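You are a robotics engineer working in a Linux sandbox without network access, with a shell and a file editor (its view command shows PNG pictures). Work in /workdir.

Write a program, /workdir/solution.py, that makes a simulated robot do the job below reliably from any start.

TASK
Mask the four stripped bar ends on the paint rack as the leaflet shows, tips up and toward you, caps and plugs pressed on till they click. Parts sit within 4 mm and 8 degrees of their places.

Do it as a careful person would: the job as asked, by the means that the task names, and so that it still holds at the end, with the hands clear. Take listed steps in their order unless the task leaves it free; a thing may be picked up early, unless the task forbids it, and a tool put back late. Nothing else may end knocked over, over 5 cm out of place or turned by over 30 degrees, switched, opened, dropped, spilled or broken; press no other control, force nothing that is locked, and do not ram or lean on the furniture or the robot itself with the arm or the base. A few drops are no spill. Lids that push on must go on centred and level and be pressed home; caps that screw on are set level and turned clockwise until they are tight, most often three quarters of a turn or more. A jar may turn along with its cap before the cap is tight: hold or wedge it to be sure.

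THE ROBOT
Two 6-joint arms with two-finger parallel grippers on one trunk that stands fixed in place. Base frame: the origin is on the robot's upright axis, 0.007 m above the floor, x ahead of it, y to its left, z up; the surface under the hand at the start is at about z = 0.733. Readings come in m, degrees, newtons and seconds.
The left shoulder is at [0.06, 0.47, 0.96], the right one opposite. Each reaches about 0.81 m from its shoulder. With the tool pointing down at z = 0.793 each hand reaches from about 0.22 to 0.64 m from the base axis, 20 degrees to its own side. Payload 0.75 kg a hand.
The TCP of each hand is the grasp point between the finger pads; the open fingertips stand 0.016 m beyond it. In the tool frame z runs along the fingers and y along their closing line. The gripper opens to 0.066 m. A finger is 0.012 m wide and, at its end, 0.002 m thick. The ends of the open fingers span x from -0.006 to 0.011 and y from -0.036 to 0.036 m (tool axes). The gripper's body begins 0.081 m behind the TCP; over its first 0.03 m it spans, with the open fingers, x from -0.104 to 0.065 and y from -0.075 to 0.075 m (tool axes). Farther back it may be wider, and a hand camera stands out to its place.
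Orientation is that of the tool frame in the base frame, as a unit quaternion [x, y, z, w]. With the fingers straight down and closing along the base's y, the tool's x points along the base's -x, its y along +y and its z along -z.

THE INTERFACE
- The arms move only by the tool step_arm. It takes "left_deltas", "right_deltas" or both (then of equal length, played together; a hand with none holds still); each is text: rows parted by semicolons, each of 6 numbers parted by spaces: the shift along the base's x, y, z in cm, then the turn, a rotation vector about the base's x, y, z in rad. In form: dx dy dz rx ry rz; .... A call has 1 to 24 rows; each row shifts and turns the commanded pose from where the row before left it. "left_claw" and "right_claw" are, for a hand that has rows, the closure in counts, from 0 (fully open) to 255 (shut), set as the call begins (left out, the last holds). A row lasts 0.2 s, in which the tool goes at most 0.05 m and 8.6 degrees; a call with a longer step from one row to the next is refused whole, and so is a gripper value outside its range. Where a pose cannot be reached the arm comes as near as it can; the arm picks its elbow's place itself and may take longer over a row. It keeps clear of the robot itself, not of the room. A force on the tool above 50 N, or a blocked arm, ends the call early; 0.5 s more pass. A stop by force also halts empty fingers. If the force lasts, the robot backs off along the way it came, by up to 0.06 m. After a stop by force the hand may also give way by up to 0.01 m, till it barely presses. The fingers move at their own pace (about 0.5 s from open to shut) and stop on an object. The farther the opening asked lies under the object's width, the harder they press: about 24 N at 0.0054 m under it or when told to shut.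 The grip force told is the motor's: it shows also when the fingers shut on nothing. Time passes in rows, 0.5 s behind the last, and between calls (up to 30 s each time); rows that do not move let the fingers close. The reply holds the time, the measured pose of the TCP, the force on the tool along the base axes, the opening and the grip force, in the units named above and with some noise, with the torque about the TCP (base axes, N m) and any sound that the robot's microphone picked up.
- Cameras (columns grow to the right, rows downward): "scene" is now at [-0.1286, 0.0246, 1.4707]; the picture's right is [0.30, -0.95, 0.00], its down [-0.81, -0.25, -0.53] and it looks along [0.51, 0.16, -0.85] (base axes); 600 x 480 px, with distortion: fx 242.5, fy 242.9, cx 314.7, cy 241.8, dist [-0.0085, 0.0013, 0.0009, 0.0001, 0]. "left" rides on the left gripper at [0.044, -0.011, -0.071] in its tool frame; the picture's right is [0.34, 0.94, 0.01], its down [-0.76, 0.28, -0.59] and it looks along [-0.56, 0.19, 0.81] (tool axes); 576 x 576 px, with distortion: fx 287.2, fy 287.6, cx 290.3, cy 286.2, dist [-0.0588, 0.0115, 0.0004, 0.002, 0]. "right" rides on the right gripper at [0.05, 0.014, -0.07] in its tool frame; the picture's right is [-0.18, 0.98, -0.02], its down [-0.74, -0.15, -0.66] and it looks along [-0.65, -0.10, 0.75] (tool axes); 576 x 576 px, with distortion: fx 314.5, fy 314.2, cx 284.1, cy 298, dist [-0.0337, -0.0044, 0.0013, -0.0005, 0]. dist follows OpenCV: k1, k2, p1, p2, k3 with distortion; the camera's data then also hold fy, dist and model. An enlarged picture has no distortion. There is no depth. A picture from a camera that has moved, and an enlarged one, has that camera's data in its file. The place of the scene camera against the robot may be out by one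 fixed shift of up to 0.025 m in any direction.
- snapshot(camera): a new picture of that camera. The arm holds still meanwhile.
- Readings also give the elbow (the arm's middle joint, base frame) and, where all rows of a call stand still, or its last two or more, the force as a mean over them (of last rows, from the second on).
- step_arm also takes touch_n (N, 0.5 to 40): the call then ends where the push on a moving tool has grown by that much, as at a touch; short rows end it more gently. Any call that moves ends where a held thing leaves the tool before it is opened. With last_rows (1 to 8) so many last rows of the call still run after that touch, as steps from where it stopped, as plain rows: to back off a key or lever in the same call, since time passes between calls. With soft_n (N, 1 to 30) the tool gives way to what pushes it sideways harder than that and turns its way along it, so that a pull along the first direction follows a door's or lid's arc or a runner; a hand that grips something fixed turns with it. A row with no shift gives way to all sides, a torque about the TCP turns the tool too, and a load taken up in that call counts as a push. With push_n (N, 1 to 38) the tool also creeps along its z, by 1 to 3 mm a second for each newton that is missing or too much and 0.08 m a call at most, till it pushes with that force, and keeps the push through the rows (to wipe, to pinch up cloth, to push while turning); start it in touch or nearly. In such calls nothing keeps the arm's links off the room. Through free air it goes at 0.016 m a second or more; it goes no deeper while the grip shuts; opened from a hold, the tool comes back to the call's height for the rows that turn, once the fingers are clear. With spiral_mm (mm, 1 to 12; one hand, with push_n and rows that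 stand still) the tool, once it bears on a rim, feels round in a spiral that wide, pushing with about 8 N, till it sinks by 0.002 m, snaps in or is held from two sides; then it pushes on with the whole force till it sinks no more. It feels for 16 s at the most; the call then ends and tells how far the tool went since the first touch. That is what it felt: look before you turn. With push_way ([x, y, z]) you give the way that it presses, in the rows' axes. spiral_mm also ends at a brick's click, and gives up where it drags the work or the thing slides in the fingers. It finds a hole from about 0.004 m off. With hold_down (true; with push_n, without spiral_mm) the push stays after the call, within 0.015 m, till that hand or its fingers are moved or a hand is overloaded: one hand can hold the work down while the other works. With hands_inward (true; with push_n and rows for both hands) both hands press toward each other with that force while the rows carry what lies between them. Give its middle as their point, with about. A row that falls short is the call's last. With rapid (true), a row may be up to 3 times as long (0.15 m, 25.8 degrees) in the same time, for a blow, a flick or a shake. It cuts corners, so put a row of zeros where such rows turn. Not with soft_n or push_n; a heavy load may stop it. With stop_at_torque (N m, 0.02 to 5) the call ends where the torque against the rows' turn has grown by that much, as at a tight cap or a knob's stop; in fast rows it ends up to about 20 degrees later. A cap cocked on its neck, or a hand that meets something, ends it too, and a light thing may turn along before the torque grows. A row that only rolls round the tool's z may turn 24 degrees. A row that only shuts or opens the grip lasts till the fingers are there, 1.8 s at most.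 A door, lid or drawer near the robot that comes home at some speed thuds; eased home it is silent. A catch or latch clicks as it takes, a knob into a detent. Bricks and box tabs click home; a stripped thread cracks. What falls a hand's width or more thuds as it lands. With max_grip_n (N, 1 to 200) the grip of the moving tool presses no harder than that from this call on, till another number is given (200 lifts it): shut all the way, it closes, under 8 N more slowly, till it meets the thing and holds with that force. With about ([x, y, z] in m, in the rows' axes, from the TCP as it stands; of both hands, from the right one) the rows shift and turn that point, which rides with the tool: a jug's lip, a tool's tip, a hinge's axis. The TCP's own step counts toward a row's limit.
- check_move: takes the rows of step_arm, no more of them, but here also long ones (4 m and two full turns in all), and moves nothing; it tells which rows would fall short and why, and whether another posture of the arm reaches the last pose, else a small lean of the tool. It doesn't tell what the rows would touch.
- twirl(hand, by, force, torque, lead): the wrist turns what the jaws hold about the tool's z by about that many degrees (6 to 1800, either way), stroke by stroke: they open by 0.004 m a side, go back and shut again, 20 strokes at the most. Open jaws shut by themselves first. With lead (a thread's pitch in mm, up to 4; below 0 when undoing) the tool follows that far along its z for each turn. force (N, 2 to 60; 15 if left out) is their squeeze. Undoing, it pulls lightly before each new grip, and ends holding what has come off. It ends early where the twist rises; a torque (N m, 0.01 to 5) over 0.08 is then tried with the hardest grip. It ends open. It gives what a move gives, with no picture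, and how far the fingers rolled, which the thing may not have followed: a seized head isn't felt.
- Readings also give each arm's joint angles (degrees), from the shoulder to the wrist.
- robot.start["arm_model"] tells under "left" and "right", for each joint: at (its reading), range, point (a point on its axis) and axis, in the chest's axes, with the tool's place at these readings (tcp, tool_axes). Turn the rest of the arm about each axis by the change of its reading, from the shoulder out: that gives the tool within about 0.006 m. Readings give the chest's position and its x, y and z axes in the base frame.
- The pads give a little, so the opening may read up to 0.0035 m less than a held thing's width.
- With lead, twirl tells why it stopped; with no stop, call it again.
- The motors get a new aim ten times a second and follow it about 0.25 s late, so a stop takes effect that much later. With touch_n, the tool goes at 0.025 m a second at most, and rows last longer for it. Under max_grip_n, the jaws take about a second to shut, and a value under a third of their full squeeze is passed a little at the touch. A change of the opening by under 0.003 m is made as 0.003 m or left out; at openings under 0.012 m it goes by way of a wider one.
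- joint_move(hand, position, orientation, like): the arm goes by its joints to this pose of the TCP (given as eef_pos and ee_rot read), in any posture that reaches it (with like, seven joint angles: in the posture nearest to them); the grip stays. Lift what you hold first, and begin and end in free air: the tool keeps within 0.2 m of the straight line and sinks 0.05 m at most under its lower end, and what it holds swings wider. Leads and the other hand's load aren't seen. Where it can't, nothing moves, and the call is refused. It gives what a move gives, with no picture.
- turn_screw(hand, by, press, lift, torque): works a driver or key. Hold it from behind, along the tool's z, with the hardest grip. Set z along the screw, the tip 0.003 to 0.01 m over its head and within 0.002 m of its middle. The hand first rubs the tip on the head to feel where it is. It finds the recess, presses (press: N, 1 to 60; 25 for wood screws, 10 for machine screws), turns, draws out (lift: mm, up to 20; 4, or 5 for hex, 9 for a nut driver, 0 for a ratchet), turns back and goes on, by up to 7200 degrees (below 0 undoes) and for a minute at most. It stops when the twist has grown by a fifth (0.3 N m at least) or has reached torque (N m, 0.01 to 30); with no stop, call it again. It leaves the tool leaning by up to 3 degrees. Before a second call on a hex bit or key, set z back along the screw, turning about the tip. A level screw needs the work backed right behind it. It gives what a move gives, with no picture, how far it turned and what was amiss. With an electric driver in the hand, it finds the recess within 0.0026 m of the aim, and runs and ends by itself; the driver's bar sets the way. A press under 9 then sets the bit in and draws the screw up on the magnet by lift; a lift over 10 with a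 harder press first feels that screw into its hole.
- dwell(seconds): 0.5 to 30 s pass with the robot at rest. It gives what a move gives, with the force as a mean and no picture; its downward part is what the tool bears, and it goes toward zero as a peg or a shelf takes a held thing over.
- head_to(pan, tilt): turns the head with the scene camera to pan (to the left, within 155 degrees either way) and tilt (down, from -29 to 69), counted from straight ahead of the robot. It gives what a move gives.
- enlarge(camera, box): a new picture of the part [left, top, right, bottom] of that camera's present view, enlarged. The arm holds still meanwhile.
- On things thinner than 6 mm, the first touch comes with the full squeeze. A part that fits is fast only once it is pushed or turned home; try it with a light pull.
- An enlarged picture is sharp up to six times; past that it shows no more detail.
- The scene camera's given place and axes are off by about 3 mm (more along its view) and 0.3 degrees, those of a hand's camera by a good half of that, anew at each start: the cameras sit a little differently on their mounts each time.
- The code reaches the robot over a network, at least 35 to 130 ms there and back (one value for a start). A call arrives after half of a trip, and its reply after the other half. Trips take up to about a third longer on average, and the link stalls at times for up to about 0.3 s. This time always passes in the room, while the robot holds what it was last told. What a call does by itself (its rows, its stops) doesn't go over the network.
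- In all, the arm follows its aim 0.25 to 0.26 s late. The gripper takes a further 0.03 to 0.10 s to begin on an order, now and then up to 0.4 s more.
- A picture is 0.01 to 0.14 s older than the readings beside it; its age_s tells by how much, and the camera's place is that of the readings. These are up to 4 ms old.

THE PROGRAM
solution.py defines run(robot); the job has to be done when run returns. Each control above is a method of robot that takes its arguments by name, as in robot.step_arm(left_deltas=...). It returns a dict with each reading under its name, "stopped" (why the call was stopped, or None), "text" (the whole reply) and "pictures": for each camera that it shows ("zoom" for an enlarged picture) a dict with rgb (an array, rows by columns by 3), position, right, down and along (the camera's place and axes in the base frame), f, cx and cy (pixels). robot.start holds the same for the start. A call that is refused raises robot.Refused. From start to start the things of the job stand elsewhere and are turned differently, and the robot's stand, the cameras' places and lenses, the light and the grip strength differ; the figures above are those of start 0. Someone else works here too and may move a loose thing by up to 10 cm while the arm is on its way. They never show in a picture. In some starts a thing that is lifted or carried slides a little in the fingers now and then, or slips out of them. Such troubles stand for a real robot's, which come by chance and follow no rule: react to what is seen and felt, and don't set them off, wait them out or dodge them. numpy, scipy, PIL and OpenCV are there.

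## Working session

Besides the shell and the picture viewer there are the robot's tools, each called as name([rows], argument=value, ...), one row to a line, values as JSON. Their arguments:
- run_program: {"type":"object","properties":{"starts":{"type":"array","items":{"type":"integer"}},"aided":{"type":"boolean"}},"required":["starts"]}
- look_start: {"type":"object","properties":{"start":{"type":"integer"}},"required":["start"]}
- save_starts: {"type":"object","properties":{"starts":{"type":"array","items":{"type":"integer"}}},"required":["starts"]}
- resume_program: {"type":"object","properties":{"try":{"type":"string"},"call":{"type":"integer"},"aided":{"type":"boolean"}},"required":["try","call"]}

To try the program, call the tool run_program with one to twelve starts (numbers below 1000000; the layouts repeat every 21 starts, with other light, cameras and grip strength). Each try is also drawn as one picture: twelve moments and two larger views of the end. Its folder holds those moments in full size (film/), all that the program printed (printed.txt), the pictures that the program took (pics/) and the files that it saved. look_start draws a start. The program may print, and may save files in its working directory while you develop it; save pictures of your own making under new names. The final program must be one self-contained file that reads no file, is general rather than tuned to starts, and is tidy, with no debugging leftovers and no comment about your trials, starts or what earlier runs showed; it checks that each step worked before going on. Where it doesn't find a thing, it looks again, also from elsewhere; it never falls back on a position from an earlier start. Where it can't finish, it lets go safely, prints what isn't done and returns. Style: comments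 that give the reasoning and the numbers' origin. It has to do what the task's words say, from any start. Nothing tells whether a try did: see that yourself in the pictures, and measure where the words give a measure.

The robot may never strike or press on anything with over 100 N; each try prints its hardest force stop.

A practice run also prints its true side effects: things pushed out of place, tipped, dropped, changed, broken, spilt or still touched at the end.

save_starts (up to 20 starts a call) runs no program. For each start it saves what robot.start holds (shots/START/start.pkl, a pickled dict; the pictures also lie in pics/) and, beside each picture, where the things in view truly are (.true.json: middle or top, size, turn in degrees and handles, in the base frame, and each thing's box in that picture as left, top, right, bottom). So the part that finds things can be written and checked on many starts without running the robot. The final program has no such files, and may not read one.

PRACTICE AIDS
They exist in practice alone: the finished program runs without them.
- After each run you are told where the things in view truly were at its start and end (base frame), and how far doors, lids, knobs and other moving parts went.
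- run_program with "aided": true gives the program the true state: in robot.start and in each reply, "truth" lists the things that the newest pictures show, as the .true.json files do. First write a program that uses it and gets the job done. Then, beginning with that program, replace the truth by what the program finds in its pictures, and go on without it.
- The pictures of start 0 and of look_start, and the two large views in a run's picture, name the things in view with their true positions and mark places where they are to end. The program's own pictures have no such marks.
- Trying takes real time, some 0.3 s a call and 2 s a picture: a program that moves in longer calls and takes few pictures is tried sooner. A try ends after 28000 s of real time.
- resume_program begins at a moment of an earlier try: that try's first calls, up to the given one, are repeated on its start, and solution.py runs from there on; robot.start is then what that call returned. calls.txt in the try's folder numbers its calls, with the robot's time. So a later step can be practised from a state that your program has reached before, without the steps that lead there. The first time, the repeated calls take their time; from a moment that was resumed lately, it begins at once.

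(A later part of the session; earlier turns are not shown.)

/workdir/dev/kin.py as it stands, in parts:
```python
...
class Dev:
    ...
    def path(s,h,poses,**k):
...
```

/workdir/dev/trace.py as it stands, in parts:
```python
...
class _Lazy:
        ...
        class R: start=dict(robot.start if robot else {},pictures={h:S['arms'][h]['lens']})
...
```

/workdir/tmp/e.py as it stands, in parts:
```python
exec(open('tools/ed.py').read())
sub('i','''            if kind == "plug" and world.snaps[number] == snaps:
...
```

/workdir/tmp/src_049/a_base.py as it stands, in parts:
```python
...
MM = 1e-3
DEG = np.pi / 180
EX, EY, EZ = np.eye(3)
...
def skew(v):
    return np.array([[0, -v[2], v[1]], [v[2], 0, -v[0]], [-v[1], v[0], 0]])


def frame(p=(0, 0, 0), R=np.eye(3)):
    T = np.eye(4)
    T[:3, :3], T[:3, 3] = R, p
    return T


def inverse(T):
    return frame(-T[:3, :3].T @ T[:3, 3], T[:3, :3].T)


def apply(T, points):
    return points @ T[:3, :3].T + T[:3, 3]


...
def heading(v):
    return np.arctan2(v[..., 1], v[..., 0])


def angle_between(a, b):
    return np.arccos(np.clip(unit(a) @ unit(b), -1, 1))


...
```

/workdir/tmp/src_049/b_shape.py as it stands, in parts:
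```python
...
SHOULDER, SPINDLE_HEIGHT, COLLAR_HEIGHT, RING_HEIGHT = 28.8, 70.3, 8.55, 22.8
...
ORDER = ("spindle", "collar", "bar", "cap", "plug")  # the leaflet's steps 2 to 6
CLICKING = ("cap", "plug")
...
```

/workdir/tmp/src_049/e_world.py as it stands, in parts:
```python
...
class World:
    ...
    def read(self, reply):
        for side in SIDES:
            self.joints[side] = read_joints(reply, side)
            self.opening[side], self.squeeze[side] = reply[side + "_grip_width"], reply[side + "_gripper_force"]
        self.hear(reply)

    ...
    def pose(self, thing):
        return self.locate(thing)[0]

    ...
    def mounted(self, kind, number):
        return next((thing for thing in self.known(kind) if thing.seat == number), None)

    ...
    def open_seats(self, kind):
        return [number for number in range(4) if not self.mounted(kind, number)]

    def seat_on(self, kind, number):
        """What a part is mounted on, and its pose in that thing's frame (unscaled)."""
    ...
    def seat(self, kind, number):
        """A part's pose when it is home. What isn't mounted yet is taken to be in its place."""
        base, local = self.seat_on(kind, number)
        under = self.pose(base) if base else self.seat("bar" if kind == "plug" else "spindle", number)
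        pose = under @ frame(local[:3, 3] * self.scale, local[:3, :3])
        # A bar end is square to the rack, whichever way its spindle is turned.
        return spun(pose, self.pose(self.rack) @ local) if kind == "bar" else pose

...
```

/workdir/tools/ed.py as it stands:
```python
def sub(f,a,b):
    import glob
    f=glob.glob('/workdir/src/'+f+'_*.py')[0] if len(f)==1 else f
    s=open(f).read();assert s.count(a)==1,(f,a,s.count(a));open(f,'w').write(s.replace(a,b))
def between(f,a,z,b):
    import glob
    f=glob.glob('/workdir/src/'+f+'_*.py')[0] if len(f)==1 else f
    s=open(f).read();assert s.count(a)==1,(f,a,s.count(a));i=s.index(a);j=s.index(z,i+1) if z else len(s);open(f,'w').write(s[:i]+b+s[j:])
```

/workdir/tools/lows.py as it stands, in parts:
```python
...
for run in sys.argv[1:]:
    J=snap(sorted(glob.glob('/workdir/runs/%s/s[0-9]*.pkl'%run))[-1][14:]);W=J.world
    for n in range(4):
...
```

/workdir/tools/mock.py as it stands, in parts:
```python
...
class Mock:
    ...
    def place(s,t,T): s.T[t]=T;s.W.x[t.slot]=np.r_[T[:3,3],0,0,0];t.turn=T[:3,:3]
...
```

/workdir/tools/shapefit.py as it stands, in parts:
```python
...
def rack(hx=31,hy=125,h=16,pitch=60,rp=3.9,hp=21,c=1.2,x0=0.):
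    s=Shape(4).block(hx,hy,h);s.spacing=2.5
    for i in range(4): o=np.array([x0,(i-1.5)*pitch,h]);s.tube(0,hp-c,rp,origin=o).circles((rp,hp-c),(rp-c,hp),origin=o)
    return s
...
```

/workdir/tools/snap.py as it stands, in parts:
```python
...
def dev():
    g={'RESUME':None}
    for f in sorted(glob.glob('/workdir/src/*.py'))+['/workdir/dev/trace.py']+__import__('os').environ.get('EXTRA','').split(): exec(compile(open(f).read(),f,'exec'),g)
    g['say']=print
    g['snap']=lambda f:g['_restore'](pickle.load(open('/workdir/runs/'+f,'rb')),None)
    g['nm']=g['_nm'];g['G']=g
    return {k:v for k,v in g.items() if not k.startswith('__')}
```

```bash
cd /workdir; ls runs/049_start1002 | head -30; ls runs/049_start1002/film; cat src/e_world.py | sed -n '/def skew/,/def is_covered/p' | head -80
```

```text
calls.txt
clutter.png
film
film.png
log.pkl
o0012.jpg
o0014.jpg
o0017.jpg
o0020.jpg
o0023.jpg
o0026.jpg
o0029.jpg
o0032.jpg
o0035.jpg
o0040.jpg
o0043.jpg
o0046.jpg
o0055.jpg
o0058.jpg
o0060.jpg
o0066.jpg
o0068.jpg
o0071.jpg
o0088.jpg
o0092.jpg
o0095.jpg
o0101.jpg
o0103.jpg
o0105.jpg
o0114.jpg
00_0s.png
01_42s.png
02_97s.png
03_141s.png
04_202s.png
05_281s.png
06_439s.png
07_609s.png
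08_752s.png
09_881s.png
10_1095s.png
11_1224s.png
    def skew(self, bar):
        """The angle by which a mounted bar end is off square. Once it is plugged, the plug's place tells it best."""
        plug, back = self.mounted("plug", bar.seat), inverse(self.seat("bar", bar.seat))
        return heading((back @ self.pose(plug))[:3, 3] if plug and plug.home else (back @ self.pose(bar))[:3, 0])

    def _put(self, thing, pose, J, noise, hand=None):
        """Forget where the thing was. J tells what its new pose depends on."""
        linked = J @ self.P
        self.P[thing.slot], self.P[:, thing.slot] = linked, linked.T
        self.P[thing.slot, thing.slot] = linked @ J.T + noise
        self.x[thing.slot] = np.r_[pose[:3, 3], 0, 0, 0]
        thing.turn, thing.hand, thing.seat, thing.home, thing.known = pose[:3, :3].copy(), hand, None, False, True

    def put_on_table(self, thing, pose, doubt=30.0, lies_flat=True):
        J = np.zeros((6, len(self.x)))
        J[2, self.TABLE] = 1
        lift, tilt = (.2, .3) if lies_flat else (3, 6)
        self._put(thing, pose, J, spread([doubt, doubt, lift], [tilt, tilt, 3]))

    def put_on(self, thing, base, local, noise):
        """The thing sits on another, at `local` (unscaled) in that one's frame."""
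        T, J = self.locate(base)
        arm = T[:3, :3] @ local[:3, 3]
        J = lever(arm * self.scale) @ J
        J[:3, self.SCALE] += arm
        self._put(thing, frame(T[:3, 3] + arm * self.scale, (T @ local)[:3, :3]), J, noise)

    def put_in_hand(self, thing, side, held, noise):
        """The pads centre and square the thing; along them it stays where it was seen."""
        J = self._relative(self.tool(side), thing)[1]
        self._put(thing, held, J * np.array([1, 0, 1, 0, 1, 0])[:, None], noise, side)

    def put_on_seat(self, thing, number, pose):
        """The part is on its seat, at about this pose. All these fits have some play."""
        base = self.seat_on(thing.kind, number)[0]
        local = inverse(self.pose(base)) @ pose
        cocked = angle_between(pose[:3, 2], self.seat(thing.kind, number)[:3, 2]) > 5 * DEG
        noise = spread(2, 5) if cocked else spread([.4, .4, 2], [1.5, 1.5, 3])
        self.put_on(thing, base, frame(local[:3, 3] / self.scale, local[:3, :3]), both(pose) @ noise @ both(pose).T)
        thing.seat = number

    def swing(self, number, angle):
        """What is mounted over a pin was turned about it."""
        pivot = self.seat("bar", number)
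        for thing in self.known():
            if thing.seat == number:
                pose = pivot @ frame(R=rot(EZ * angle)) @ inverse(pivot) @ self.pose(thing)
                self.x[thing.slot], thing.turn = np.r_[pose[:3, 3], 0, 0, 0], pose[:3, :3]

    def jostle(self, number):
        """What is mounted over a pin was touched: it may have rocked in its play and swung round."""
        pivot = self.seat("bar", number)[:3, 3]
        J = np.zeros((len(self.x), 6))
        for thing in self.known():
            if thing.seat == number:
                J[thing.slot] = lever(self.pose(thing)[:3, 3] - pivot)
                self.loosen(thing.slot, spread(.3, .7))
        self.P += J @ spread(.3, [.8, .8, 3]) @ J.T

    def prepare(self, picture):
        """Let the wobble fade by the way gone since the last picture, and note what hides what."""
        side, picture.covers = picture.camera, []
        if side != "scene":
            way = twist_between(self.last_look.get(side, np.eye(4)), picture.told)
            keep = np.exp(-np.linalg.norm(way / np.repeat([.15, 30 * DEG], 3)) - .02)
            self.last_look[side], slot = picture.told, self.WOBBLE[side]
            self.x[slot] *= keep
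            self.P[slot] *= keep
            self.P[:, slot] *= keep
            self.loosen(slot, (1 - keep ** 2) * self.WOBBLE_SPREAD)
            mount, opening = nudged(self.mounts[side], self.x[self.MOUNT[side]]), self.opening[side]
            picture.covers.append((side, 0, picture.size,
                                   lambda points: behind_fingers(opening, mount[:3, 3], apply(mount, points))))
        for thing in self.known():
            self.add_cover(picture, thing)

    def add_cover(self, picture, thing):
        pose = self.expected(picture, thing)[0]
        pixels, back = picture.project(apply(pose, thing.shape.skin[::5])), inverse(pose)
        if picture.inside(pixels).any():
```

```bash
cd /workdir; sed -n '1,/def skew/p' src/e_world.py
```

```text
# ---------------------------------------------------------------- what is known

class Thing:
    def __init__(self, kind, slot):
        self.kind, self.shape, self.slot = kind, SHAPES[kind], slot
        self.turn = np.eye(3)  # the orientation that its slot's small turn is counted from
        self.hand = None       # the side that holds it; its slot is then in that tool's frame
        self.seat = None       # the number of the pin that it is mounted over
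        self.home = False      # seen to be all the way on
        self.known = False
        self.last_place = np.zeros(2)  # where it was when it went missing


class World:
    """One Kalman filter over the arms' and cameras' errors and the poses of all things.

    The true tool lies degrees away from its reading, but nearly all of that is a fixed offset of
    each joint, which pictures of known things reveal. The rest, the "wobble", is remembered only
    as long as the hand stays near the same place.
    """
    OFFSETS = {"left": slice(0, 6), "right": slice(6, 12)}
    WOBBLE = {"left": slice(12, 18), "right": slice(18, 24)}
    MOUNT = {"left": slice(24, 30), "right": slice(30, 36), "scene": slice(36, 42)}
    TABLE, SCALE = 42, 43
    WOBBLE_SPREAD = spread(.5, .12)

    def __init__(self, start):
        kinds = ["rack", "holder"] + 4 * list(ORDER)
        self.things = [Thing(kind, slice(44 + 6 * i, 50 + 6 * i)) for i, kind in enumerate(kinds)]
        self.rack, self.holder = self.things[:2]
        self.joints, self.opening, self.squeeze, self.last_look = {}, {}, {}, {}
        self.at_pin, self.snaps, self.pops = None, Counter(), Counter()  # sounds, by the pin being worked at
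        self.read(start)
        self.mounts = {side: inverse(arm_pose(side, self.joints[side])[0]) @ told_pose(start["pictures"][side])
                       for side in SIDES}  # each hand camera's pose in its tool's frame, as told
        self.x = np.zeros(44 + 6 * len(kinds))
        self.x[[self.TABLE, self.SCALE]] = .74, 1.01
        self.P = np.zeros((len(self.x),) * 2)
        # The spreads are a little wider than the errors that the robot's description names.
        for side in SIDES:
            self.loosen(self.OFFSETS[side], np.diag(np.array([.8, .5, .5, 2.5, 1.5, 2]) * DEG) ** 2)
            self.loosen(self.WOBBLE[side], self.WOBBLE_SPREAD)
            self.loosen(self.MOUNT[side], spread(1.6, .2))
        self.loosen(self.MOUNT["scene"], spread(14, 1.2))
        self.P[self.TABLE, self.TABLE], self.P[self.SCALE, self.SCALE] = .012 ** 2, .06 ** 2

    @property
    def table(self):
        return self.x[self.TABLE]

    @property
    def scale(self):
        return self.x[self.SCALE]

    def known(self, kind=None):
        return [thing for thing in self.things if thing.known and kind in (None, thing.kind)]

    def missing(self, kind):
        return [thing for thing in self.things if thing.kind == kind and not thing.known]

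    def lose(self, thing):
        thing.known, thing.last_place = False, self.pose(thing)[:2, 3]

    def held(self, side):
        return next((thing for thing in self.known() if thing.hand == side), None)

    def read(self, reply):
        for side in SIDES:
            self.joints[side] = read_joints(reply, side)
            self.opening[side], self.squeeze[side] = reply[side + "_grip_width"], reply[side + "_gripper_force"]
        self.hear(reply)

    def hear(self, reply):
        """A cap or plug snaps as it takes, and pops if it comes loose again."""
        heard = str(reply.get("heard"))
        self.snaps[self.at_pin] += heard.count("snap") + heard.count("click")
        self.pops[self.at_pin] += heard.count("pop")

    def clicks_owed(self, number):
        """How many of the cap and plug over this pin are not known to be fast."""
        return sum(bool(self.mounted(kind, number)) for kind in CLICKING) - self.snaps[number] + self.pops[number]

    def loosen(self, slot, covariance):
        self.P[slot, slot] += covariance

    # Each of the next four returns a pose and its twist per entry of the state.

    def tool(self, side):
        T, per_joint = arm_pose(side, self.joints[side] + self.x[self.OFFSETS[side]])
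        J = np.zeros((6, len(self.x)))
        J[:, self.OFFSETS[side]], J[:, self.WOBBLE[side]] = per_joint, np.eye(6)
        return nudged(T, self.x[self.WOBBLE[side]]), J

    def _carried(self, side, local, slot):
        tool, J = self.tool(side) if side else (np.eye(4), np.zeros((6, len(self.x))))
        T = tool @ nudged(local, self.x[slot])
        J = lever(T[:3, 3] - tool[:3, 3]) @ J
        J[:, slot] = both(tool)
        return T, J

    def camera(self, picture):
        name = picture.camera
        if name == "scene":
            return self._carried(None, picture.told, self.MOUNT[name])
        return self._carried(name, self.mounts[name], self.MOUNT[name])

    def locate(self, thing):
        return self._carried(thing.hand, frame(R=thing.turn), thing.slot)

    def pose(self, thing):
        return self.locate(thing)[0]

    def skin(self, shape, pose):
        return apply(pose, shape.skin * self.scale)

    def _relative(self, viewer, thing):
        (A, JA), (B, JB) = viewer, self.locate(thing)
        return inverse(A) @ B, both(A.T) @ (JB - lever(B[:3, 3] - A[:3, 3]) @ JA)

    def expected(self, picture, thing):
        """The thing's pose as the picture should show it, and its twist per entry of the state."""
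        T, J = self._relative(self.camera(picture), thing)
        T[:3, 3] /= self.scale
        J[:3, self.SCALE] -= T[:3, 3]
        J[:3] /= self.scale
        return T, J

    def to_picture(self, picture, pose):
        T = inverse(self.camera(picture)[0]) @ pose
        return frame(T[:3, 3] / self.scale, T[:3, :3])

    def from_picture(self, picture, pose):
        return self.camera(picture)[0] @ frame(pose[:3, 3] * self.scale, pose[:3, :3])

    def mounted(self, kind, number):
        return next((thing for thing in self.known(kind) if thing.seat == number), None)

    def is_covered(self, thing):
        """Whether another part is mounted on top of this one."""
        return (thing.seat is not None and thing.kind not in CLICKING
                and any(self.mounted(kind, thing.seat) for kind in ORDER[ORDER.index(thing.kind) + 1:]))

    def loose(self, kind):
        return [thing for thing in self.known(kind) if thing.seat is None]

    def open_seats(self, kind):
        return [number for number in range(4) if not self.mounted(kind, number)]

    def seat_on(self, kind, number):
        """What a part is mounted on, and its pose in that thing's frame (unscaled)."""
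        if kind == "spindle":
            return self.rack, frame((pin_foot(number) + (PIN_HEIGHT - TRAVEL[kind]) * EZ) * MM)
        if kind == "plug":
            home = on_bend(BEND) + (TIP_LENGTH - STEM) * TIP_AXIS
            return self.mounted("bar", number), frame(home * MM, rot(EY * (np.pi / 2 - BEND)))
        return self.mounted("spindle", number), frame(EZ * (SPINDLE_HEIGHT - TRAVEL[kind]) * MM, rot(EZ * np.pi))

    def seat(self, kind, number):
        """A part's pose when it is home. What isn't mounted yet is taken to be in its place."""
        base, local = self.seat_on(kind, number)
        under = self.pose(base) if base else self.seat("bar" if kind == "plug" else "spindle", number)
        pose = under @ frame(local[:3, 3] * self.scale, local[:3, :3])
        # A bar end is square to the rack, whichever way its spindle is turned.
        return spun(pose, self.pose(self.rack) @ local) if kind == "bar" else pose

    def proud(self, thing):
        """How far a mounted part is short of home."""
        return (inverse(self.seat(thing.kind, thing.seat)) @ self.pose(thing))[2, 3]

    def is_cocked(self, thing, degrees):
        return angle_between(self.pose(thing)[:3, 2], self.seat(thing.kind, thing.seat)[:3, 2]) > degrees * DEG

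    def skew(self, bar):
```

```bash
cd /workdir; sed -n '/def add_cover/,$p' src/e_world.py; cat tools/snap.py
```

```text
    def add_cover(self, picture, thing):
        pose = self.expected(picture, thing)[0]
        pixels, back = picture.project(apply(pose, thing.shape.skin[::5])), inverse(pose)
        if picture.inside(pixels).any():
            picture.covers.append((thing, pixels.min(0) - 8, pixels.max(0) + 8,
                                   lambda points: thing.shape.hides(back[:3, 3], apply(back, points))))

    def absorb(self, picture, sightings):
        """Update the state from {thing: sighting}; returns those that agree with all the rest."""
        if not sightings:
            return {}
        before = self.x.copy()
        weights = np.ones(len(sightings))
        for _ in range(4):
            rows = [(sighting, *self.expected(picture, thing)) for thing, sighting in sightings.items()]
            H = np.vstack([sighting.root @ J for sighting, _, J in rows])
            misfit = np.concatenate([sighting.misfit(T) for sighting, T, _ in rows]) + H @ (self.x - before)
            HP = H @ self.P
            gain = np.linalg.solve(HP @ H.T + np.diag(np.repeat(1 / weights, 6)), HP).T
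            self.x = before + gain @ misfit
            squares = ((misfit - H @ (self.x - before)).reshape(-1, 6) ** 2).sum(1)
            weights = 1 / (1 + (squares / 25) ** 2)
        self.P -= gain @ HP
        self.P = (self.P + self.P.T) / 2
        return {thing: sighting for (thing, sighting), square in zip(sightings.items(), squares) if square < 80}

    def preview(self, side, q):
        """How the bearings of the things that a hand would see from these joint angles depend on the state."""
        now, self.joints[side] = self.joints[side], q
        camera, mount = self._carried(side, self.mounts[side], self.MOUNT[side]), self.mounts[side]
        self.joints[side] = now
        things = self.known()
        places = apply(inverse(camera[0]), np.array([self.x[thing.slot][:3] for thing in things]))
        shown = ((places[:, 2] < .38) & (abs(places[:, :2]).max(1) < .75 * places[:, 2])
                 & ~behind_fingers(self.opening[side], mount[:3, 3], apply(mount, places)))
        return np.vstack([np.zeros((0, len(self.x)))] + [
            np.c_[np.eye(2), -places[i, :2] / places[i, 2]] @ self._relative(camera, things[i])[1][:3] / places[i, 2]
            for i in np.flatnonzero(shown)])

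    def observe(self, picture, things):
        """Look for things where they are expected and learn from them; returns {thing: sighting}.

        While the camera's pose is vague only the small, round things match. They settle it, and a
        second round gets the long ones.
        """
        seen = self.absorb(picture, self.match(picture, things))
        if seen:
            seen.update(self.absorb(picture, self.match(picture, [t for t in things if t not in seen])))
        return seen

    def recognise(self, picture):
        """Learn from a picture whose camera's pose is vague; returns whether it could be made out.

        A row of like things also matches when shifted by one. But then under half of all that is in
        view shows, against nine in ten with a true match. The next try leaves out what had matched.
        """
        x, P, things = self.x.copy(), self.P.copy(), self.known()
        for _ in range(3):
            first = self.absorb(picture, self.match(picture, things))
            self.prepare(picture)
            rest = [thing for thing in self.known() if thing not in first]
            seen = {**first, **self.observe(picture, rest)}
            missed = [thing for thing in rest if thing not in seen and self.in_view(picture, thing)]
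            if len(seen) >= max(4, 3 * len(missed)):
                return True
            self.x, self.P, things = x.copy(), P.copy(), [thing for thing in things if thing not in first]
            self.prepare(picture)
        return False

    def sight(self, picture, thing, poses, reach, freedom=spread(2, 3), floor=.45):
        """The best fit to a thing that is near one of these poses, if its quality is over the floor."""
        poses = [self.to_picture(picture, pose) for pose in poses]
        sighting = picture.best_fit(thing.shape, poses, reach, freedom, thing, tries=4 + len(poses) // 50)
        if (sighting and sighting.quality > floor and shows_colour(picture, thing, sighting.pose)
                and (thing.known or not is_double(picture, thing.kind, sighting.pose))):
            return sighting
        return None

    def in_view(self, picture, thing):
        """The thing's expected outline, if enough of it shows to know it by."""
        pose = self.expected(picture, thing)[0]
        if any(cover[0] is thing for cover in picture.covers) and picture.f * MM > .65 * pose[2, 3]:
            outline = picture.outline(thing.shape, pose, thing)
            if len(outline[0]) >= max(22, .1 * len(thing.shape.edges)):
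                return outline
        return None

    def match(self, picture, things):
        entries, options, rows, noise = [], [], [], []
        for thing in things:
            outline = self.in_view(picture, thing)
            if outline is None:
                continue
            (points, pixels, normals), (pose, J) = outline, self.expected(picture, thing)
            middle = apply(pose, points).mean(0)
            per_m = picture.f / middle[2]
            row = per_m * np.c_[np.eye(2), -middle[:2] / middle[2]] @ (lever(middle - pose[:3, 3]) @ J)[:3]
            reach = 3.5 * np.sqrt(np.diag(row @ self.P @ row.T).max()) + 2 * MM * per_m
            scores, step = picture.shift_scores(pixels, normals, min(reach, 90), MM * per_m)
            found = np.array(peaks(scores, .2, 2)[:6])
            if len(found):
                # A true outline scores 0.4 to 0.9 and clutter up to about 0.25.
                worth = 30 * (found[:, 0] - .15) * min(1, len(points) / 70) ** .5
                options.append(np.c_[worth, (found[:, 1:] - len(scores) // 2) * step])
                noise.append(np.linalg.inv(normals.T @ normals / len(normals) + .01 * np.eye(2)) * step ** 2)
                entries.append((thing, pose, J, per_m))
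                rows.append(row)
        if not entries:
            return {}
        H = np.vstack(rows)
        S = H @ self.P @ H.T + block_diag(*noise)
        shifts = consistent_shifts(options, S, noise)
        if not shifts:
            return {}
        used = np.ravel([(2 * i, 2 * i + 1) for i in shifts])
        gain = np.linalg.solve(S[np.ix_(used, used)], H[used] @ self.P).T
        change, P = gain @ np.concatenate(list(shifts.values())), self.P - gain @ H[used] @ self.P
        sightings = {}
        for i, shift in shifts.items():
            thing, pose, J, per_m = entries[i]
            start = shifted(nudged(pose, J @ change), np.r_[shift - rows[i] @ change, 0] / per_m)
            sighting = picture.fit(thing.shape, start, 2 * J @ P @ J.T + spread(.5, .7), thing)
            if sighting and sighting.quality > .33:
                sightings[thing] = sighting
        return sightings


def consistent_shifts(options, S, noise):
    """Choose at most one shift per thing, so that together they are likeliest.

    options holds rows (worth, du, dv) for each thing, S the joint covariance of all shifts.
    Each of the best rows is tried as a seed and then grown by whatever fits it best.
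    """
    def grow(seed):
        mean, cov, chosen, total, offers = np.zeros(len(S)), S, {}, 0.0, seed
        while offers:
            gains = []
            for i, rows in offers.items():
                pair = slice(2 * i, 2 * i + 2)
                off, own = rows[:, 1:] - mean[pair], cov[pair, pair]
                gain = rows[:, 0] - (np.sum(off @ np.linalg.inv(own) * off, 1)
                                     + np.log(np.linalg.det(own) / np.linalg.det(noise[i]))) / 2
                gains.append((gain.max(), i, gain.argmax()))
            gain, i, row = max(gains)
            if gain < 0:
                break
            pair, total, chosen[i] = slice(2 * i, 2 * i + 2), total + gain, offers[i][row, 1:]
            share = cov[:, pair] @ np.linalg.inv(cov[pair, pair])
            mean, cov = mean + share @ (chosen[i] - mean[pair]), cov - share @ cov[pair]
            offers = {j: rows for j, rows in enumerate(options) if j not in chosen}
        return total, chosen

    seeds = sorted(((row[0], i, j) for i, rows in enumerate(options) for j, row in enumerate(rows)), reverse=True)
    return max((grow({i: options[i][j:j + 1]}) for _, i, j in seeds[:8]), key=lambda result: result[0])[1]


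import sys,pickle,glob;sys.path.insert(0,'/workdir/tools')
def dev():
    g={'RESUME':None}
    for f in sorted(glob.glob('/workdir/src/*.py'))+['/workdir/dev/trace.py']+__import__('os').environ.get('EXTRA','').split(): exec(compile(open(f).read(),f,'exec'),g)
    g['say']=print
    g['snap']=lambda f:g['_restore'](pickle.load(open('/workdir/runs/'+f,'rb')),None)
    g['nm']=g['_nm'];g['G']=g
    return {k:v for k,v in g.items() if not k.startswith('__')}
```

```bash
cd /workdir; export OMP_NUM_THREADS=1; cat > tools/stack.py <<'EOF'
# stack.py run pin from : the parts over a pin in the rack's frame at each snapshot
import sys,time;sys.path.insert(0,'/workdir/tools')
from snap import *;globals().update(dev())
run,n,a=sys.argv[1],int(sys.argv[2]),int(sys.argv[3])
np.set_printoptions(precision=1,suppress=True,linewidth=200)
for f in sorted(glob.glob('/workdir/runs/%s/s[0-9]*.pkl'%run)):
    if int(f[-8:-4])<a: continue
    J=snap(f[14:]);W=J.world;out=f[-8:-4];R=W.pose(W.rack)[:3,:3]
    L=W.seat_on('spindle',n)[1];T=W.pose(W.rack)@frame(L[:3,3]*W.scale,L[:3,:3])
    for k in ORDER:
        t=W.mounted(k,n)
        if t:
            P=inverse(T)@W.pose(t);out+=' %s%s%s'%(k[:2],P[:3,3]/MM,P[:2,2]/DEG if k!='plug' else t.home)
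    b=W.mounted('bar',n)
    if b: out+=' skew %.1f turns %d'%(W.skew(b)/DEG,J.tries[b,'turns'])
    print(' '.join(out.split()).replace('[ ','['),'rack %.2f'%(heading(R[:,0])/DEG))
EOF
timeout 300 python -u tools/stack.py 049_start1002 3 660; for r in 1001 1007 1010 1006 1011; do echo $r; for n in 0 1 2 3; do timeout 300 python -u tools/stack.py 049_start$r $n 700 | tail -1; done; done
```

```text
0663 sp[-0. -0.3 0.6][-1.1 0.3] co[-1.5 0.3 29. ][1.5 -0.7] ba[-0.2 -0. 37.2][-2.2 0.4] ca[-1.1 0.1 59. ][-1.1 0.5] skew 0.4 turns 0 rack 6.12
0785 sp[0.8 1.1 0.7][-6.9 -5.4] co[-1.6 0.1 29.1][0.8 0.4] ba[0.7 0.3 37.6][-3.2 -0.5] ca[-1. -0.1 59. ][-1.2 -0.4] pl[-101. -5.1 61. ]True skew 0.3 turns 0 rack 6.16
1001
0890 sp[0.6 0.5 -0.4][1.6 -0.6] co[-0.5 0.6 29.2][-0.8 -2.2] ba[0.6 0.6 38.6][-2.8 0.2] ca[-1.4 0.7 62.3][-0.7 -0.3] pl[-106.6 -0.4 64.5]True skew 0.1 turns 0 rack 11.00
0890 sp[-0.2 0.4 -1.3][4.4 -1.3] co[-0.3 0.4 30.1][-2.4 1.3] ba[0.8 0.8 39.2][-3.8 -0.4] ca[-1.3 0.9 62.2][-2.8 -0.2] pl[-106.8 -1.5 63.1]True skew 0.3 turns 0 rack 11.00
0890 sp[0.8 0. -0.6][-2. -0.5] co[-0.3 -0.1 30.2][-2. 1.] ba[0.4 0.2 39. ][-2.9 0.2] ca[-0.8 0.3 61.7][-0.7 -0.2] pl[-107.2 0.2 64.9]True skew -0.4 turns 0 rack 11.00
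0890 sp[0.7 -0.5 0. ][-0.7 2.5] co[-0.5 -0.2 29.7][-0.1 0.2] ba[1.4 -0.1 39.2][-3.2 0.8] ca[-1.2 0. 62.1][-0.6 -0. ] pl[-106.9 2.9 64.8]True skew -0.3 turns 0 rack 11.00
1007
0829 sp[-0.1 0.4 0.1][-1. 0.3] co[-1.4 0.6 31.9][0.9 -2.1] ba[0.3 0.7 43. ][-2.9 0.1] ca[-1.2 0.8 67.8][-0.5 -0.4] pl[-117.2 0.5 70.8]True skew 0.2 turns 0 rack -1.43
0829 sp[-1.5 0.7 -2.7][6.2 0.4] co[-1.6 0.7 33.1][-2. -2.3] ba[-0.2 0.6 42.4][-2.3 -0.5] ca[-1.5 0.3 68. ][-0.2 -0.2] pl[-116.8 1.7 71.1]True skew -0.2 turns 0 rack -1.43
0829 sp[0.5 0.1 -0. ][-3.5 -0.4] co[-0.6 0.6 32.7][-1.7 -1.3] ba[0.3 0.6 42.9][-2.9 -0.4] ca[-1.8 0.4 68.1][-0.2 -0.4] pl[-117. -1.1 70.5]True skew 0.4 turns 0 rack -1.43
0829 sp[0.1 -0.1 -0.2][-1.4 0. ] co[-0.3 -0.1 32.5][-1.8 0.7] ba[0.6 -0.1 42.9][-2.8 0.9] ca[-1.4 0. 67.8][-0.2 -0. ] pl[-116.7 0.5 70.6]True skew -0.2 turns 0 rack -1.43
1010
0942 sp[1.2 1.2 -0.3][-1.8 -1.1] co[-0.2 1.2 28. ][-5.9 -6.4] ba[1. 0.4 36.3][-2.7 -0.7] ca[-0.4 0.2 58.1][-1. -0.3] pl[-100.1 -0.8 61. ]True skew 0.5 turns 0 rack 4.40
0942 sp[1. 0.9 -1.1][-4.9 -2.8] co[-0.5 0.2 28.2][-0.4 -0.1] ba[1. 0.2 37.2][-3.3 -1.1] ca[-0.2 -0.1 58.1][-1.3 -0.8] pl[-100.8 -1.8 60.8]True skew -0.2 turns 0 rack 4.40
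0942 sp[0.5 -0.1 1. ][-1. 1.4] co[-0.6 0.4 27.9][-0. -2.2] ba[1.4 -0. 36.8][-3. 0.4] ca[-0.8 0. 58.5][-1.2 -0.4] pl[-100.3 1.8 61.3]True skew -0.2 turns 0 rack 4.40
0942 sp[0.5 -1.4 -0.1][-1.9 2. ] co[-0.7 -0.7 27.8][-7.4 7.5] ba[0.8 -0. 35.6][-2.5 0.7] ca[-1.4 0.2 58.9][-0.8 -0.3] pl[-100.6 0.4 61.3]True skew 0.2 turns 0 rack 4.40
1006
0873 sp[0.2 -0.2 0.6][-3.6 2.5] co[-1.3 0.1 30.6][-0.1 -0.6] ba[-0.4 0.4 40.9][-3.3 -0.1] ca[-1.6 0.2 63.5][-0.8 -0.5] pl[-109.2 2.7 65.5]True skew -0.0 turns 0 rack 10.24
0873 sp[2.4 0. -1.1][-11.3 -1.8] co[-0.7 0.5 29.8][1. -1.6] ba[-0.2 0.6 40.2][-3. -1.5] ca[-1.1 0. 63. ][-0.4 -0.6] pl[-108.5 -1.7 65.1]True skew -0.3 turns 0 rack 10.24
0873 sp[0.8 -1.4 -0.7][-1.8 2. ] co[0.1 -0.7 28.5][-8.8 11.3] ba[-0.3 0. 39.9][-2.8 0.5] ca[-0.8 0.2 62.8][-0.8 -0.2] pl[-108.2 0.8 65.5]True skew 0.0 turns 0 rack 10.24
0873 sp[0.3 -0.8 -0.3][-1.6 0.9] co[-2. -0.5 30.4][-3.8 6. ] ba[0.4 -0.1 39.3][-3. 0.7] ca[-0.9 0.1 63.1][-1. -0.] pl[-108.5 -0. 65.4]True skew 0.1 turns 0 rack 10.24
1011
0946 sp[0.2 1.6 -0.2][-1.4 -1.8] co[-1.3 0.9 28.1][-1.7 -6.1] ba[-0.3 0.4 36.7][-2.4 -2.5] ca[-0.9 0.2 58.8][-1.2 -0.7] pl[-101.3 -0.9 61.4]True skew 0.3 turns 0 rack -8.29
0946 sp[-0.1 1.1 0. ][-1.2 -1.1] co[-1.1 0.2 28.5][-0.2 -1.3] ba[-0.1 0.4 36. ][-2.2 -1. ] ca[-1.3 0.2 59. ][-0.7 -0. ] pl[-101.6 0.2 61.6]True skew -0.1 turns 0 rack -8.29
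0946 sp[2.1 -0.9 -0.6][-8.8 4.2] co[-1. 0. 29.3][-1.2 -0.2] ba[0.6 -0.3 37.9][-4.1 0.8] ca[-1.7 -0.3 59.4][-2.6 0.2] pl[-101.6 3.5 59.8]True skew 0.0 turns 0 rack -8.29
0946 sp[1.2 -0.7 0.9][-2.6 0.6] co[-0.8 -0.6 27.9][-6.7 7. ] ba[0.7 -0.5 37.7][-3. 1.] ca[-1.3 -0.2 59.3][-0.9 -0.3] pl[-101.6 0.1 61.7]True skew -0.1 turns 0 rack -8.29
```

```bash
cd /workdir; sed -n '/^def find_swung/,/^def find_missing/p' src/f_search.py | head -110; grep -n "^def " src/f_search.py; sed -n '/^def press_stroke/,/^class\|^def [a-oq-z]/p' src/g_plan.py; grep -n "\.seat(\|proud(\|is_cocked(\|is_covered(" src/*.py | cut -c1-170
```

```text
def find_swung(world, picture, thing, swing, floor=.45):
    """Look for a mounted bar end, or its plug, that may have swung by up to so many degrees."""
    pivot, yaws = world.seat("bar", thing.seat), steps(-swing, swing, 2.5) * DEG
    poses = [pivot @ frame(R=rot(EZ * yaw)) @ inverse(pivot) @ world.pose(thing) for yaw in yaws]
    sighting = world.sight(picture, thing, poses, 4 * MM, floor=floor)
    if not sighting:
        return False
    world.swing(thing.seat, yaws[sighting.choice])
    world.jostle(thing.seat)
    found = bool(world.absorb(picture, {thing: sighting}))
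    world.prepare(picture)
    return found


def find_flipped(world, picture, cap):
    """A cap has nearly the same outline either way up. From close by, its bore tells which way it is.

    The bore's circle scores about 0.85 on the open face, and up to 0.45 on the closed one.
    """
    pose, flip = world.expected(picture, cap)[0], frame(EZ * CAP_HEIGHT * MM, rot(EX * np.pi))
    closed = pose[:3, 3] @ pose[:3, 2] < 0
    face = pose @ flip if closed else pose
    (_, pixels, normals), per_mm = picture.outline(CAP_BORE, face, cap), picture.f * MM / face[2, 3]
    if len(pixels) > 30 and unit(face[:3, 3]) @ face[:3, 2] > .4:
        if (picture.shift_scores(pixels, normals, 1.5 * per_mm, per_mm)[0].max() > .55) == closed:
            world.put_on_table(cap, world.from_picture(picture, pose @ flip), 2, lies_flat=False)


def find_mounted(world, picture, kind):
    for number in world.open_seats(kind):
        base = world.seat_on(kind, number)[0]
        if world.missing(kind) and base and base.known:
            place = world.seat(kind, number)[:2, 3]
            nearest = min(world.missing(kind), key=lambda thing: np.linalg.norm(thing.last_place - place))
            find_on_seat(world, picture, nearest, number, 40)
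    world.prepare(picture)


def find_missing(world, picture, bare, floor):
15:def has_colour(kind, rgb, slack=0):
24:def shows_colour(picture, thing, pose):
36:def is_double(picture, kind, pose):
43:def standing(kind, place, yaw=0.0):
50:def lying(world, kind, place, down, yaw_step):
145:def clearance(world, points):
154:def adopt(world, picture, thing, sighting, height=None):
175:def search_freedom(world, pose):
182:def is_taken(world, place):
186:def find_at(world, picture, kind, places, floor, height=None):
201:def find_upright(world, picture, floor=.52):
225:def find_board(world, picture, thing, poses):
233:def polished(picture, thing, sighting):
245:def find_fallen(world, picture, thing, bare, floor):
269:def find_on_seat(world, picture, thing, number, swing):
297:def find_swung(world, picture, thing, swing, floor=.45):
311:def find_flipped(world, picture, cap):
325:def find_mounted(world, picture, kind):
335:def find_missing(world, picture, bare, floor):
345:def stitched(tiles):
def press_stroke(world, thing):
    """The level poses that stand for a mounted cap or collar at the start and end of a press, and its top's slope.

    The first has its rim at the high side's place. The last is centred, and lower than the part's middle.
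    """
    height, radius = np.array(PRESSED_TOP[thing.kind]) * world.scale * MM
    seat = world.seat(thing.kind, thing.seat)
    local = inverse(seat) @ world.pose(thing)
    top, uphill = apply(local, EZ * height), -local[:3, 2] * [1, 1, 0]
    first = top + radius * (unit(EZ - local[:3, 2] * local[2, 2]) - unit(uphill)) - EZ * height
    last = EZ * (top[2] - height - 3 * MM) if radius else np.r_[first[:2], min(first[2] - MM, 0)]
    return seat @ frame(first), seat @ frame(last), seat[:3, :3] @ uphill


def posture_cost(q, spare=1):
    """Keeps away from a stretched or folded elbow and a straight wrist, where small moves go badly."""
    elbow, wrist = q[..., 2] / DEG, abs(q[..., 4]) / DEG
    beyond = (60 - elbow) / 18, (38 - elbow) / 4, (elbow - 140) / 15, (30 - wrist) / 15
    cost = (np.maximum(beyond, 0) ** 2).sum(0) + .1 * q[..., 3] ** 2 + .05 * q[..., 5] ** 2
    margin = spare * np.array([8, 1, 8, 8, 8, 8]) * DEG
    fine = ((q > JOINT_LOW + margin) & (q < JOINT_HIGH - margin)).all(-1) & (elbow > 22 + 6 * spare) & (wrist > 5 + 5 * spare)
    return np.where(fine, cost, np.inf)


class Room:
src/e_world.py:138:    def is_covered(self, thing):
src/e_world.py:161:        under = self.pose(base) if base else self.seat("bar" if kind == "plug" else "spindle", number)
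src/e_world.py:166:    def proud(self, thing):
src/e_world.py:168:        return (inverse(self.seat(thing.kind, thing.seat)) @ self.pose(thing))[2, 3]
src/e_world.py:170:    def is_cocked(self, thing, degrees):
src/e_world.py:171:        return angle_between(self.pose(thing)[:3, 2], self.seat(thing.kind, thing.seat)[:3, 2]) > degrees * DEG
src/e_world.py:175:        plug, back = self.mounted("plug", bar.seat), inverse(self.seat("bar", bar.seat))
src/e_world.py:209:        cocked = angle_between(pose[:3, 2], self.seat(thing.kind, number)[:3, 2]) > 5 * DEG
src/e_world.py:216:        pivot = self.seat("bar", number)
src/e_world.py:224:        pivot = self.seat("bar", number)[:3, 3]
src/f_search.py:272:    seat, travel = world.seat(kind, number), TRAVEL[kind] * world.scale * MM
src/f_search.py:290:    thing.home = thing.known and world.proud(thing) < slack * MM
src/f_search.py:299:    pivot, yaws = world.seat("bar", thing.seat), steps(-swing, swing, 2.5) * DEG
src/f_search.py:329:            place = world.seat(kind, number)[:2, 3]
src/g_plan.py:173:    seat = world.seat(thing.kind, thing.seat)
src/g_plan.py:197:        self.bodies += [(SHAPES[kind], world.seat(kind, number)) for kind, number in planned]
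src/g_plan.py:328:        seat = world.seat(self.kind, number)
src/i_job.py:145:        picture = self.look_at_held(arm, thing, (kind, world.seat(kind, number) @ frame(EZ * TRAVEL[kind] * MM / 3)), but=bars)
src/i_job.py:148:        seat = world.seat(kind, number)
src/i_job.py:159:        seat = world.seat(kind, number)
src/i_job.py:185:                if thing not in seen and not world.is_covered(thing) and world.in_view(picture, thing):
src/i_job.py:235:            if world.is_cocked(thing, 5) and thing.kind == "cap" or not self.sees(arm, thing):
src/i_job.py:410:        world.put_on_seat(thing, number, spun(world.seat(kind, number), world.pose(thing)))
src/i_job.py:424:        way = self.world.seat("plug", thing.seat)[:3, 2] * .03 if thing.kind == "plug" else way_up
src/i_job.py:439:        proud = world.proud(thing)
src/i_job.py:446:        if abs(world.proud(thing) - proud) > 3 * MM:
src/i_job.py:448:        if kind == "cap" and self.tries[thing] == 1 and world.is_cocked(thing, 10):
src/i_job.py:481:        axis = world.seat(kind, number)[:3, 2]
src/i_job.py:483:        pose, proud = world.pose(thing), max(world.proud(thing), 0)
src/i_job.py:484:        home = spun(world.seat(kind, number), pose) @ inverse(pose) @ tool
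src/i_job.py:536:            elif not (self.tries[thing] > (thing.kind == "cap") and world.is_cocked(thing, limit) and self.remount(thing)):
```

```bash
cd /workdir; sed -n 273,354p src/i_job.py
```

```text
        self.look_at_held(arm, thing)

    def aim(self, arm, thing, pose):
        """The tool pose that puts the held part at this pose, and the part's origin in the tool."""
        now = self.world.pose(thing)
        held = inverse(arm.tool) @ now
        return same_spin(thing.kind, pose, now) @ inverse(held), held[:3, 3]

    def bring(self, arm, thing, carry, way):
        """Carry the held part to that far short of the carry's end."""
        held = same_spin(thing.kind, inverse(arm.tool) @ self.world.pose(thing), carry.held)
        self.travel(arm, shifted(carry.end @ inverse(held), way))

    def set_down(self, arm, thing, carry):
        world, kind = self.world, thing.kind
        self.bring(arm, thing, carry, EZ * 20 * MM)
        with suppress(Mishap):  # even a part that doesn't show is safest on the table
            self.look_at_held(arm, thing)
        tool, point = self.aim(arm, thing, carry.end)
        arm.line(shifted(tool, EZ * 3 * MM), 8 * MM)
        arm.settle(shifted(tool, EZ * 3 * MM), point, across=3 * MM, along=2 * MM)
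        arm.line(tool, strain=STILL)
        pose = world.pose(thing)
        if pose[2, 2] > .9:
            pose = standing(kind, np.r_[pose[:2, 3], world.table], heading(pose[:3, 0]))
        world.put_on_table(thing, pose, 3, lies_flat=pose[2, 2] > .9)
        self.let_go(arm, way_up(tool))

    def sweep(self, thing):
        carry, way = self.schedule.sweep(thing)
        arm = self.arms[carry.side]
        tool, way = self.approach(arm, thing, carry, way)
        self.descend(arm, tool, way)
        self.world.lose(thing)
        stroke = (carry.end - carry.start)[:3, 3]
        arm.line(shifted(tool, stroke), 4 * MM, strain=STILL)
        arm.back_off(shifted(tool, way + .6 * stroke))
        self.take_stock()

    def line_up(self, arm, thing, number):
        """Hold a part 2 mm before its seat, by pictures that show both.

        Returns whether it got there, the tool's pose with the part home, the part's origin in the
        tool, and the seat's axis.
        """
        world, kind = self.world, thing.kind
        travel = TRAVEL[kind] * world.scale * MM
        for gap, across in ((8 * MM, 2 * MM), (2 * MM, .9 * MM)):
            seat, home, point = self.look_at_seat(arm, thing, number)
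            axis = seat[:3, 2]
            goal = shifted(home, axis * (travel + gap))
            if gap > 5 * MM:
                arm.line(goal, 6 * MM)
            there = arm.settle(goal, point, axis, across, gap / 4 + 1.3 * MM)
        return there, home, point, axis

    def slide(self, arm, home, point, axis, travel, end, patience):
        """Edge a part along its seat till it is `end` short of home; returns whether it has entered.

        Steps are short till it is past the chamfers. Each time it stalls it is wiggled, under 1.5 N more.
        A part that is held off its axis jams like a drawer, so the grip's side is then raised by 3 in 100.
        """
        stalls, jams, before, step = 0, 0, np.inf, 0
        origin = apply(home, point)
        hinge = np.cross(apply(home, PAD) - origin, axis) / (50 * MM)
        while True:
            left = (apply(arm.tool, point) - origin) @ axis
            entered = left < travel - min(5 * MM, .6 * (travel - end))
            stalled = before - left < .25 * step
            stalls, jams = stalls + stalled, jams + (stalled and entered and left > end + 3 * MM)
            if left < end + .9 * MM or stalls > patience + entered:
                return entered
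            before, step = left, min(left - end, 7 * MM if entered else 3.5 * MM)
            goal = frame(origin + axis * (left - step), rot(.03 * jams * hinge)) @ frame(-origin) @ home
            q = arm.correction(goal, point, axis, (1.2 if entered else .6) * MM, .7 * MM)[1]
            arm.follow(arm.wiggle(q, point) if stalled else [q], strain=arm.pushing(-axis * 1.5 * stalls, point))

    def push_in(self, arm, home, point, axis):
        """Push a held plug that has entered its tube on till it clicks.

        A push along its axis would bear the tip down, and the bar end's ring would prise the cap off.
        So the tip is raised by 3.5 mm, to the middle of its play, and pushed nearly level.
```

```bash
cd /workdir; sed -n 269,296p src/f_search.py; export OMP_NUM_THREADS=1; cat > tools/drift.py <<'EOF'
# drift.py runs : spindle tilt / offset estimate by stage
import sys,time;sys.path.insert(0,'/workdir/tools')
from snap import *;globals().update(dev())
import collections
S=collections.defaultdict(list)
for run in sys.argv[1:]:
  for f in sorted(glob.glob('/workdir/runs/%s/s[0-9]*.pkl'%run)):
    J=snap(f[14:]);W=J.world
    if not W.rack.known: continue
    for n in range(4):
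        t=W.mounted('spindle',n)
        if not t: continue
        L=W.seat_on('spindle',n)[1];T=W.pose(W.rack)@frame(L[:3,3]*W.scale,L[:3,:3])
        P=inverse(T)@W.pose(t);top=[k for k in ORDER if W.mounted(k,n)][-1]
        if top=='plug' and not W.open_seats('plug') and f==sorted(glob.glob('/workdir/runs/%s/s[0-9]*.pkl'%run))[-1]: top='end'
        tp=apply(P,EZ*SPINDLE_HEIGHT*MM*W.scale)
        S[top].append([angle_between(P[:3,2],EZ)/DEG,abs(P[2,3])/MM,np.hypot(*tp[:2])/MM])
np.set_printoptions(precision=1,suppress=True,linewidth=200)
for k,v in S.items():
    v=np.array(v);print(k,len(v),'tilt',np.percentile(v[:,0],[50,90,100]),'z',np.percentile(v[:,1],[50,90,100]),'top',np.percentile(v[:,2],[50,90,100]))
EOF
timeout 500 python -u tools/drift.py $(cd runs; ls -d 049_*)
```

```text
def find_on_seat(world, picture, thing, number, swing):
    """Look for a part anywhere along a seat or cocked at its mouth, a bar end swung by up to so many degrees."""
    kind = thing.kind
    seat, travel = world.seat(kind, number), TRAVEL[kind] * world.scale * MM
    offsets = [frame(EZ * proud) for proud in steps(0, travel, 3 * MM)]
    offsets += [frame(EZ * (travel - depth * MM), rot(rot(EZ * way * DEG) @ EY * tilt * DEG))
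                for depth, tilt in ((7, 8), (3, 8), (5, 16), (2, 16), (2, 25), (0, 34))
                for way in ((0,) if kind == "bar" else range(0, 360, 45 if tilt < 20 else 20))]
    poses = [seat @ frame(R=rot(EZ * yaw * DEG)) @ offset
             for yaw in (steps(-swing, swing, 4) if kind == "bar" else (0,)) for offset in offsets]
    # A bare spindle's top can pass for a cap, so a part that was last seen elsewhere has to fit well.
    floor = .38 if thing.known else .45 if np.linalg.norm(thing.last_place - seat[:2, 3]) < .07 else .6
    sighting = world.sight(picture, thing, poses, 3 * MM, floor=floor)
    if sighting:
        seen = inverse(seat) @ world.from_picture(picture, sighting.pose)
        straight = seat @ frame(EZ * (inverse(seat) @ poses[sighting.choice])[2, 3], rot(EZ * heading(seen[:3, 0])))
        world.put_on_seat(thing, number, poses[sighting.choice] if seen[2, 2] < np.cos(6 * DEG) else straight)
    if thing.known and not (sighting and world.absorb(picture, {thing: sighting})):
        world.lose(thing)
    # A click tells more than a picture. A bar end's height shows poorly, and its cap will press it home.
    slack = 7 if kind in CLICKING and world.clicks_owed(number) <= 0 else 4.5 if kind == "bar" else 2.8
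    thing.home = thing.known and world.proud(thing) < slack * MM
    for other in world.known():
        if thing.home and kind in ("bar", "cap") and other.kind in ("collar", "bar") and other.seat == number:
            other.home = True
    return thing.known


spindle 198 tilt [0.2 0.4 0.7] z [0.3 0.6 2. ] top [0.4 0.7 1.1]
collar 257 tilt [0.2 0.3 0.6] z [0.2 0.4 1.3] top [0.3 0.5 0.8]
bar 204 tilt [1.2 1.6 2.5] z [0.1 0.4 0.8] top [1.3 1.6 2. ]
cap 204 tilt [1.  1.6 3.3] z [0.3 0.8 1.7] top [1.5 1.9 2.9]
plug 89 tilt [1.9 2.9 4.7] z [0.3 1.1 3.6] top [1.9 2.6 6. ]
end 48 tilt [ 2.5  6.4 11.6] z [0.4 1.2 4.4] top [ 1.9  7.2 12.1]
```

```bash
cd /workdir; export OMP_NUM_THREADS=1; cat > tmp/e1.py <<'EOF'
exec(open('tools/ed.py').read())
sub('e','''        """A part's pose when it is home. What isn't mounted yet is taken to be in its place."""
        base, local = self.seat_on(kind, number)
        under = self.pose(base) if base else self.seat("bar" if kind == "plug" else "spindle", number)
''','''        """A part's pose when it is home.

        What isn't mounted yet is taken to be in its place. So is the spindle of a finished stack,
        of which too little shows to tell its lean.
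        """
        base, local = self.seat_on(kind, number)
        if not base or base.kind == "spindle" and all(self.mounted(last, number) for last in CLICKING):
            under = self.seat("bar" if kind == "plug" else "spindle", number)
        else:
            under = self.pose(base)
''')
EOF
python tmp/e1.py; for r in 1001 1010; do grep -n -i "reach" runs/049_start$r/say.txt | cut -c1-200; done
```

```text
321: 293  445.6    MISHAP a pose is out of the left arm's reach
482: 455  742.4    MISHAP a pose is out of the left arm's reach
```

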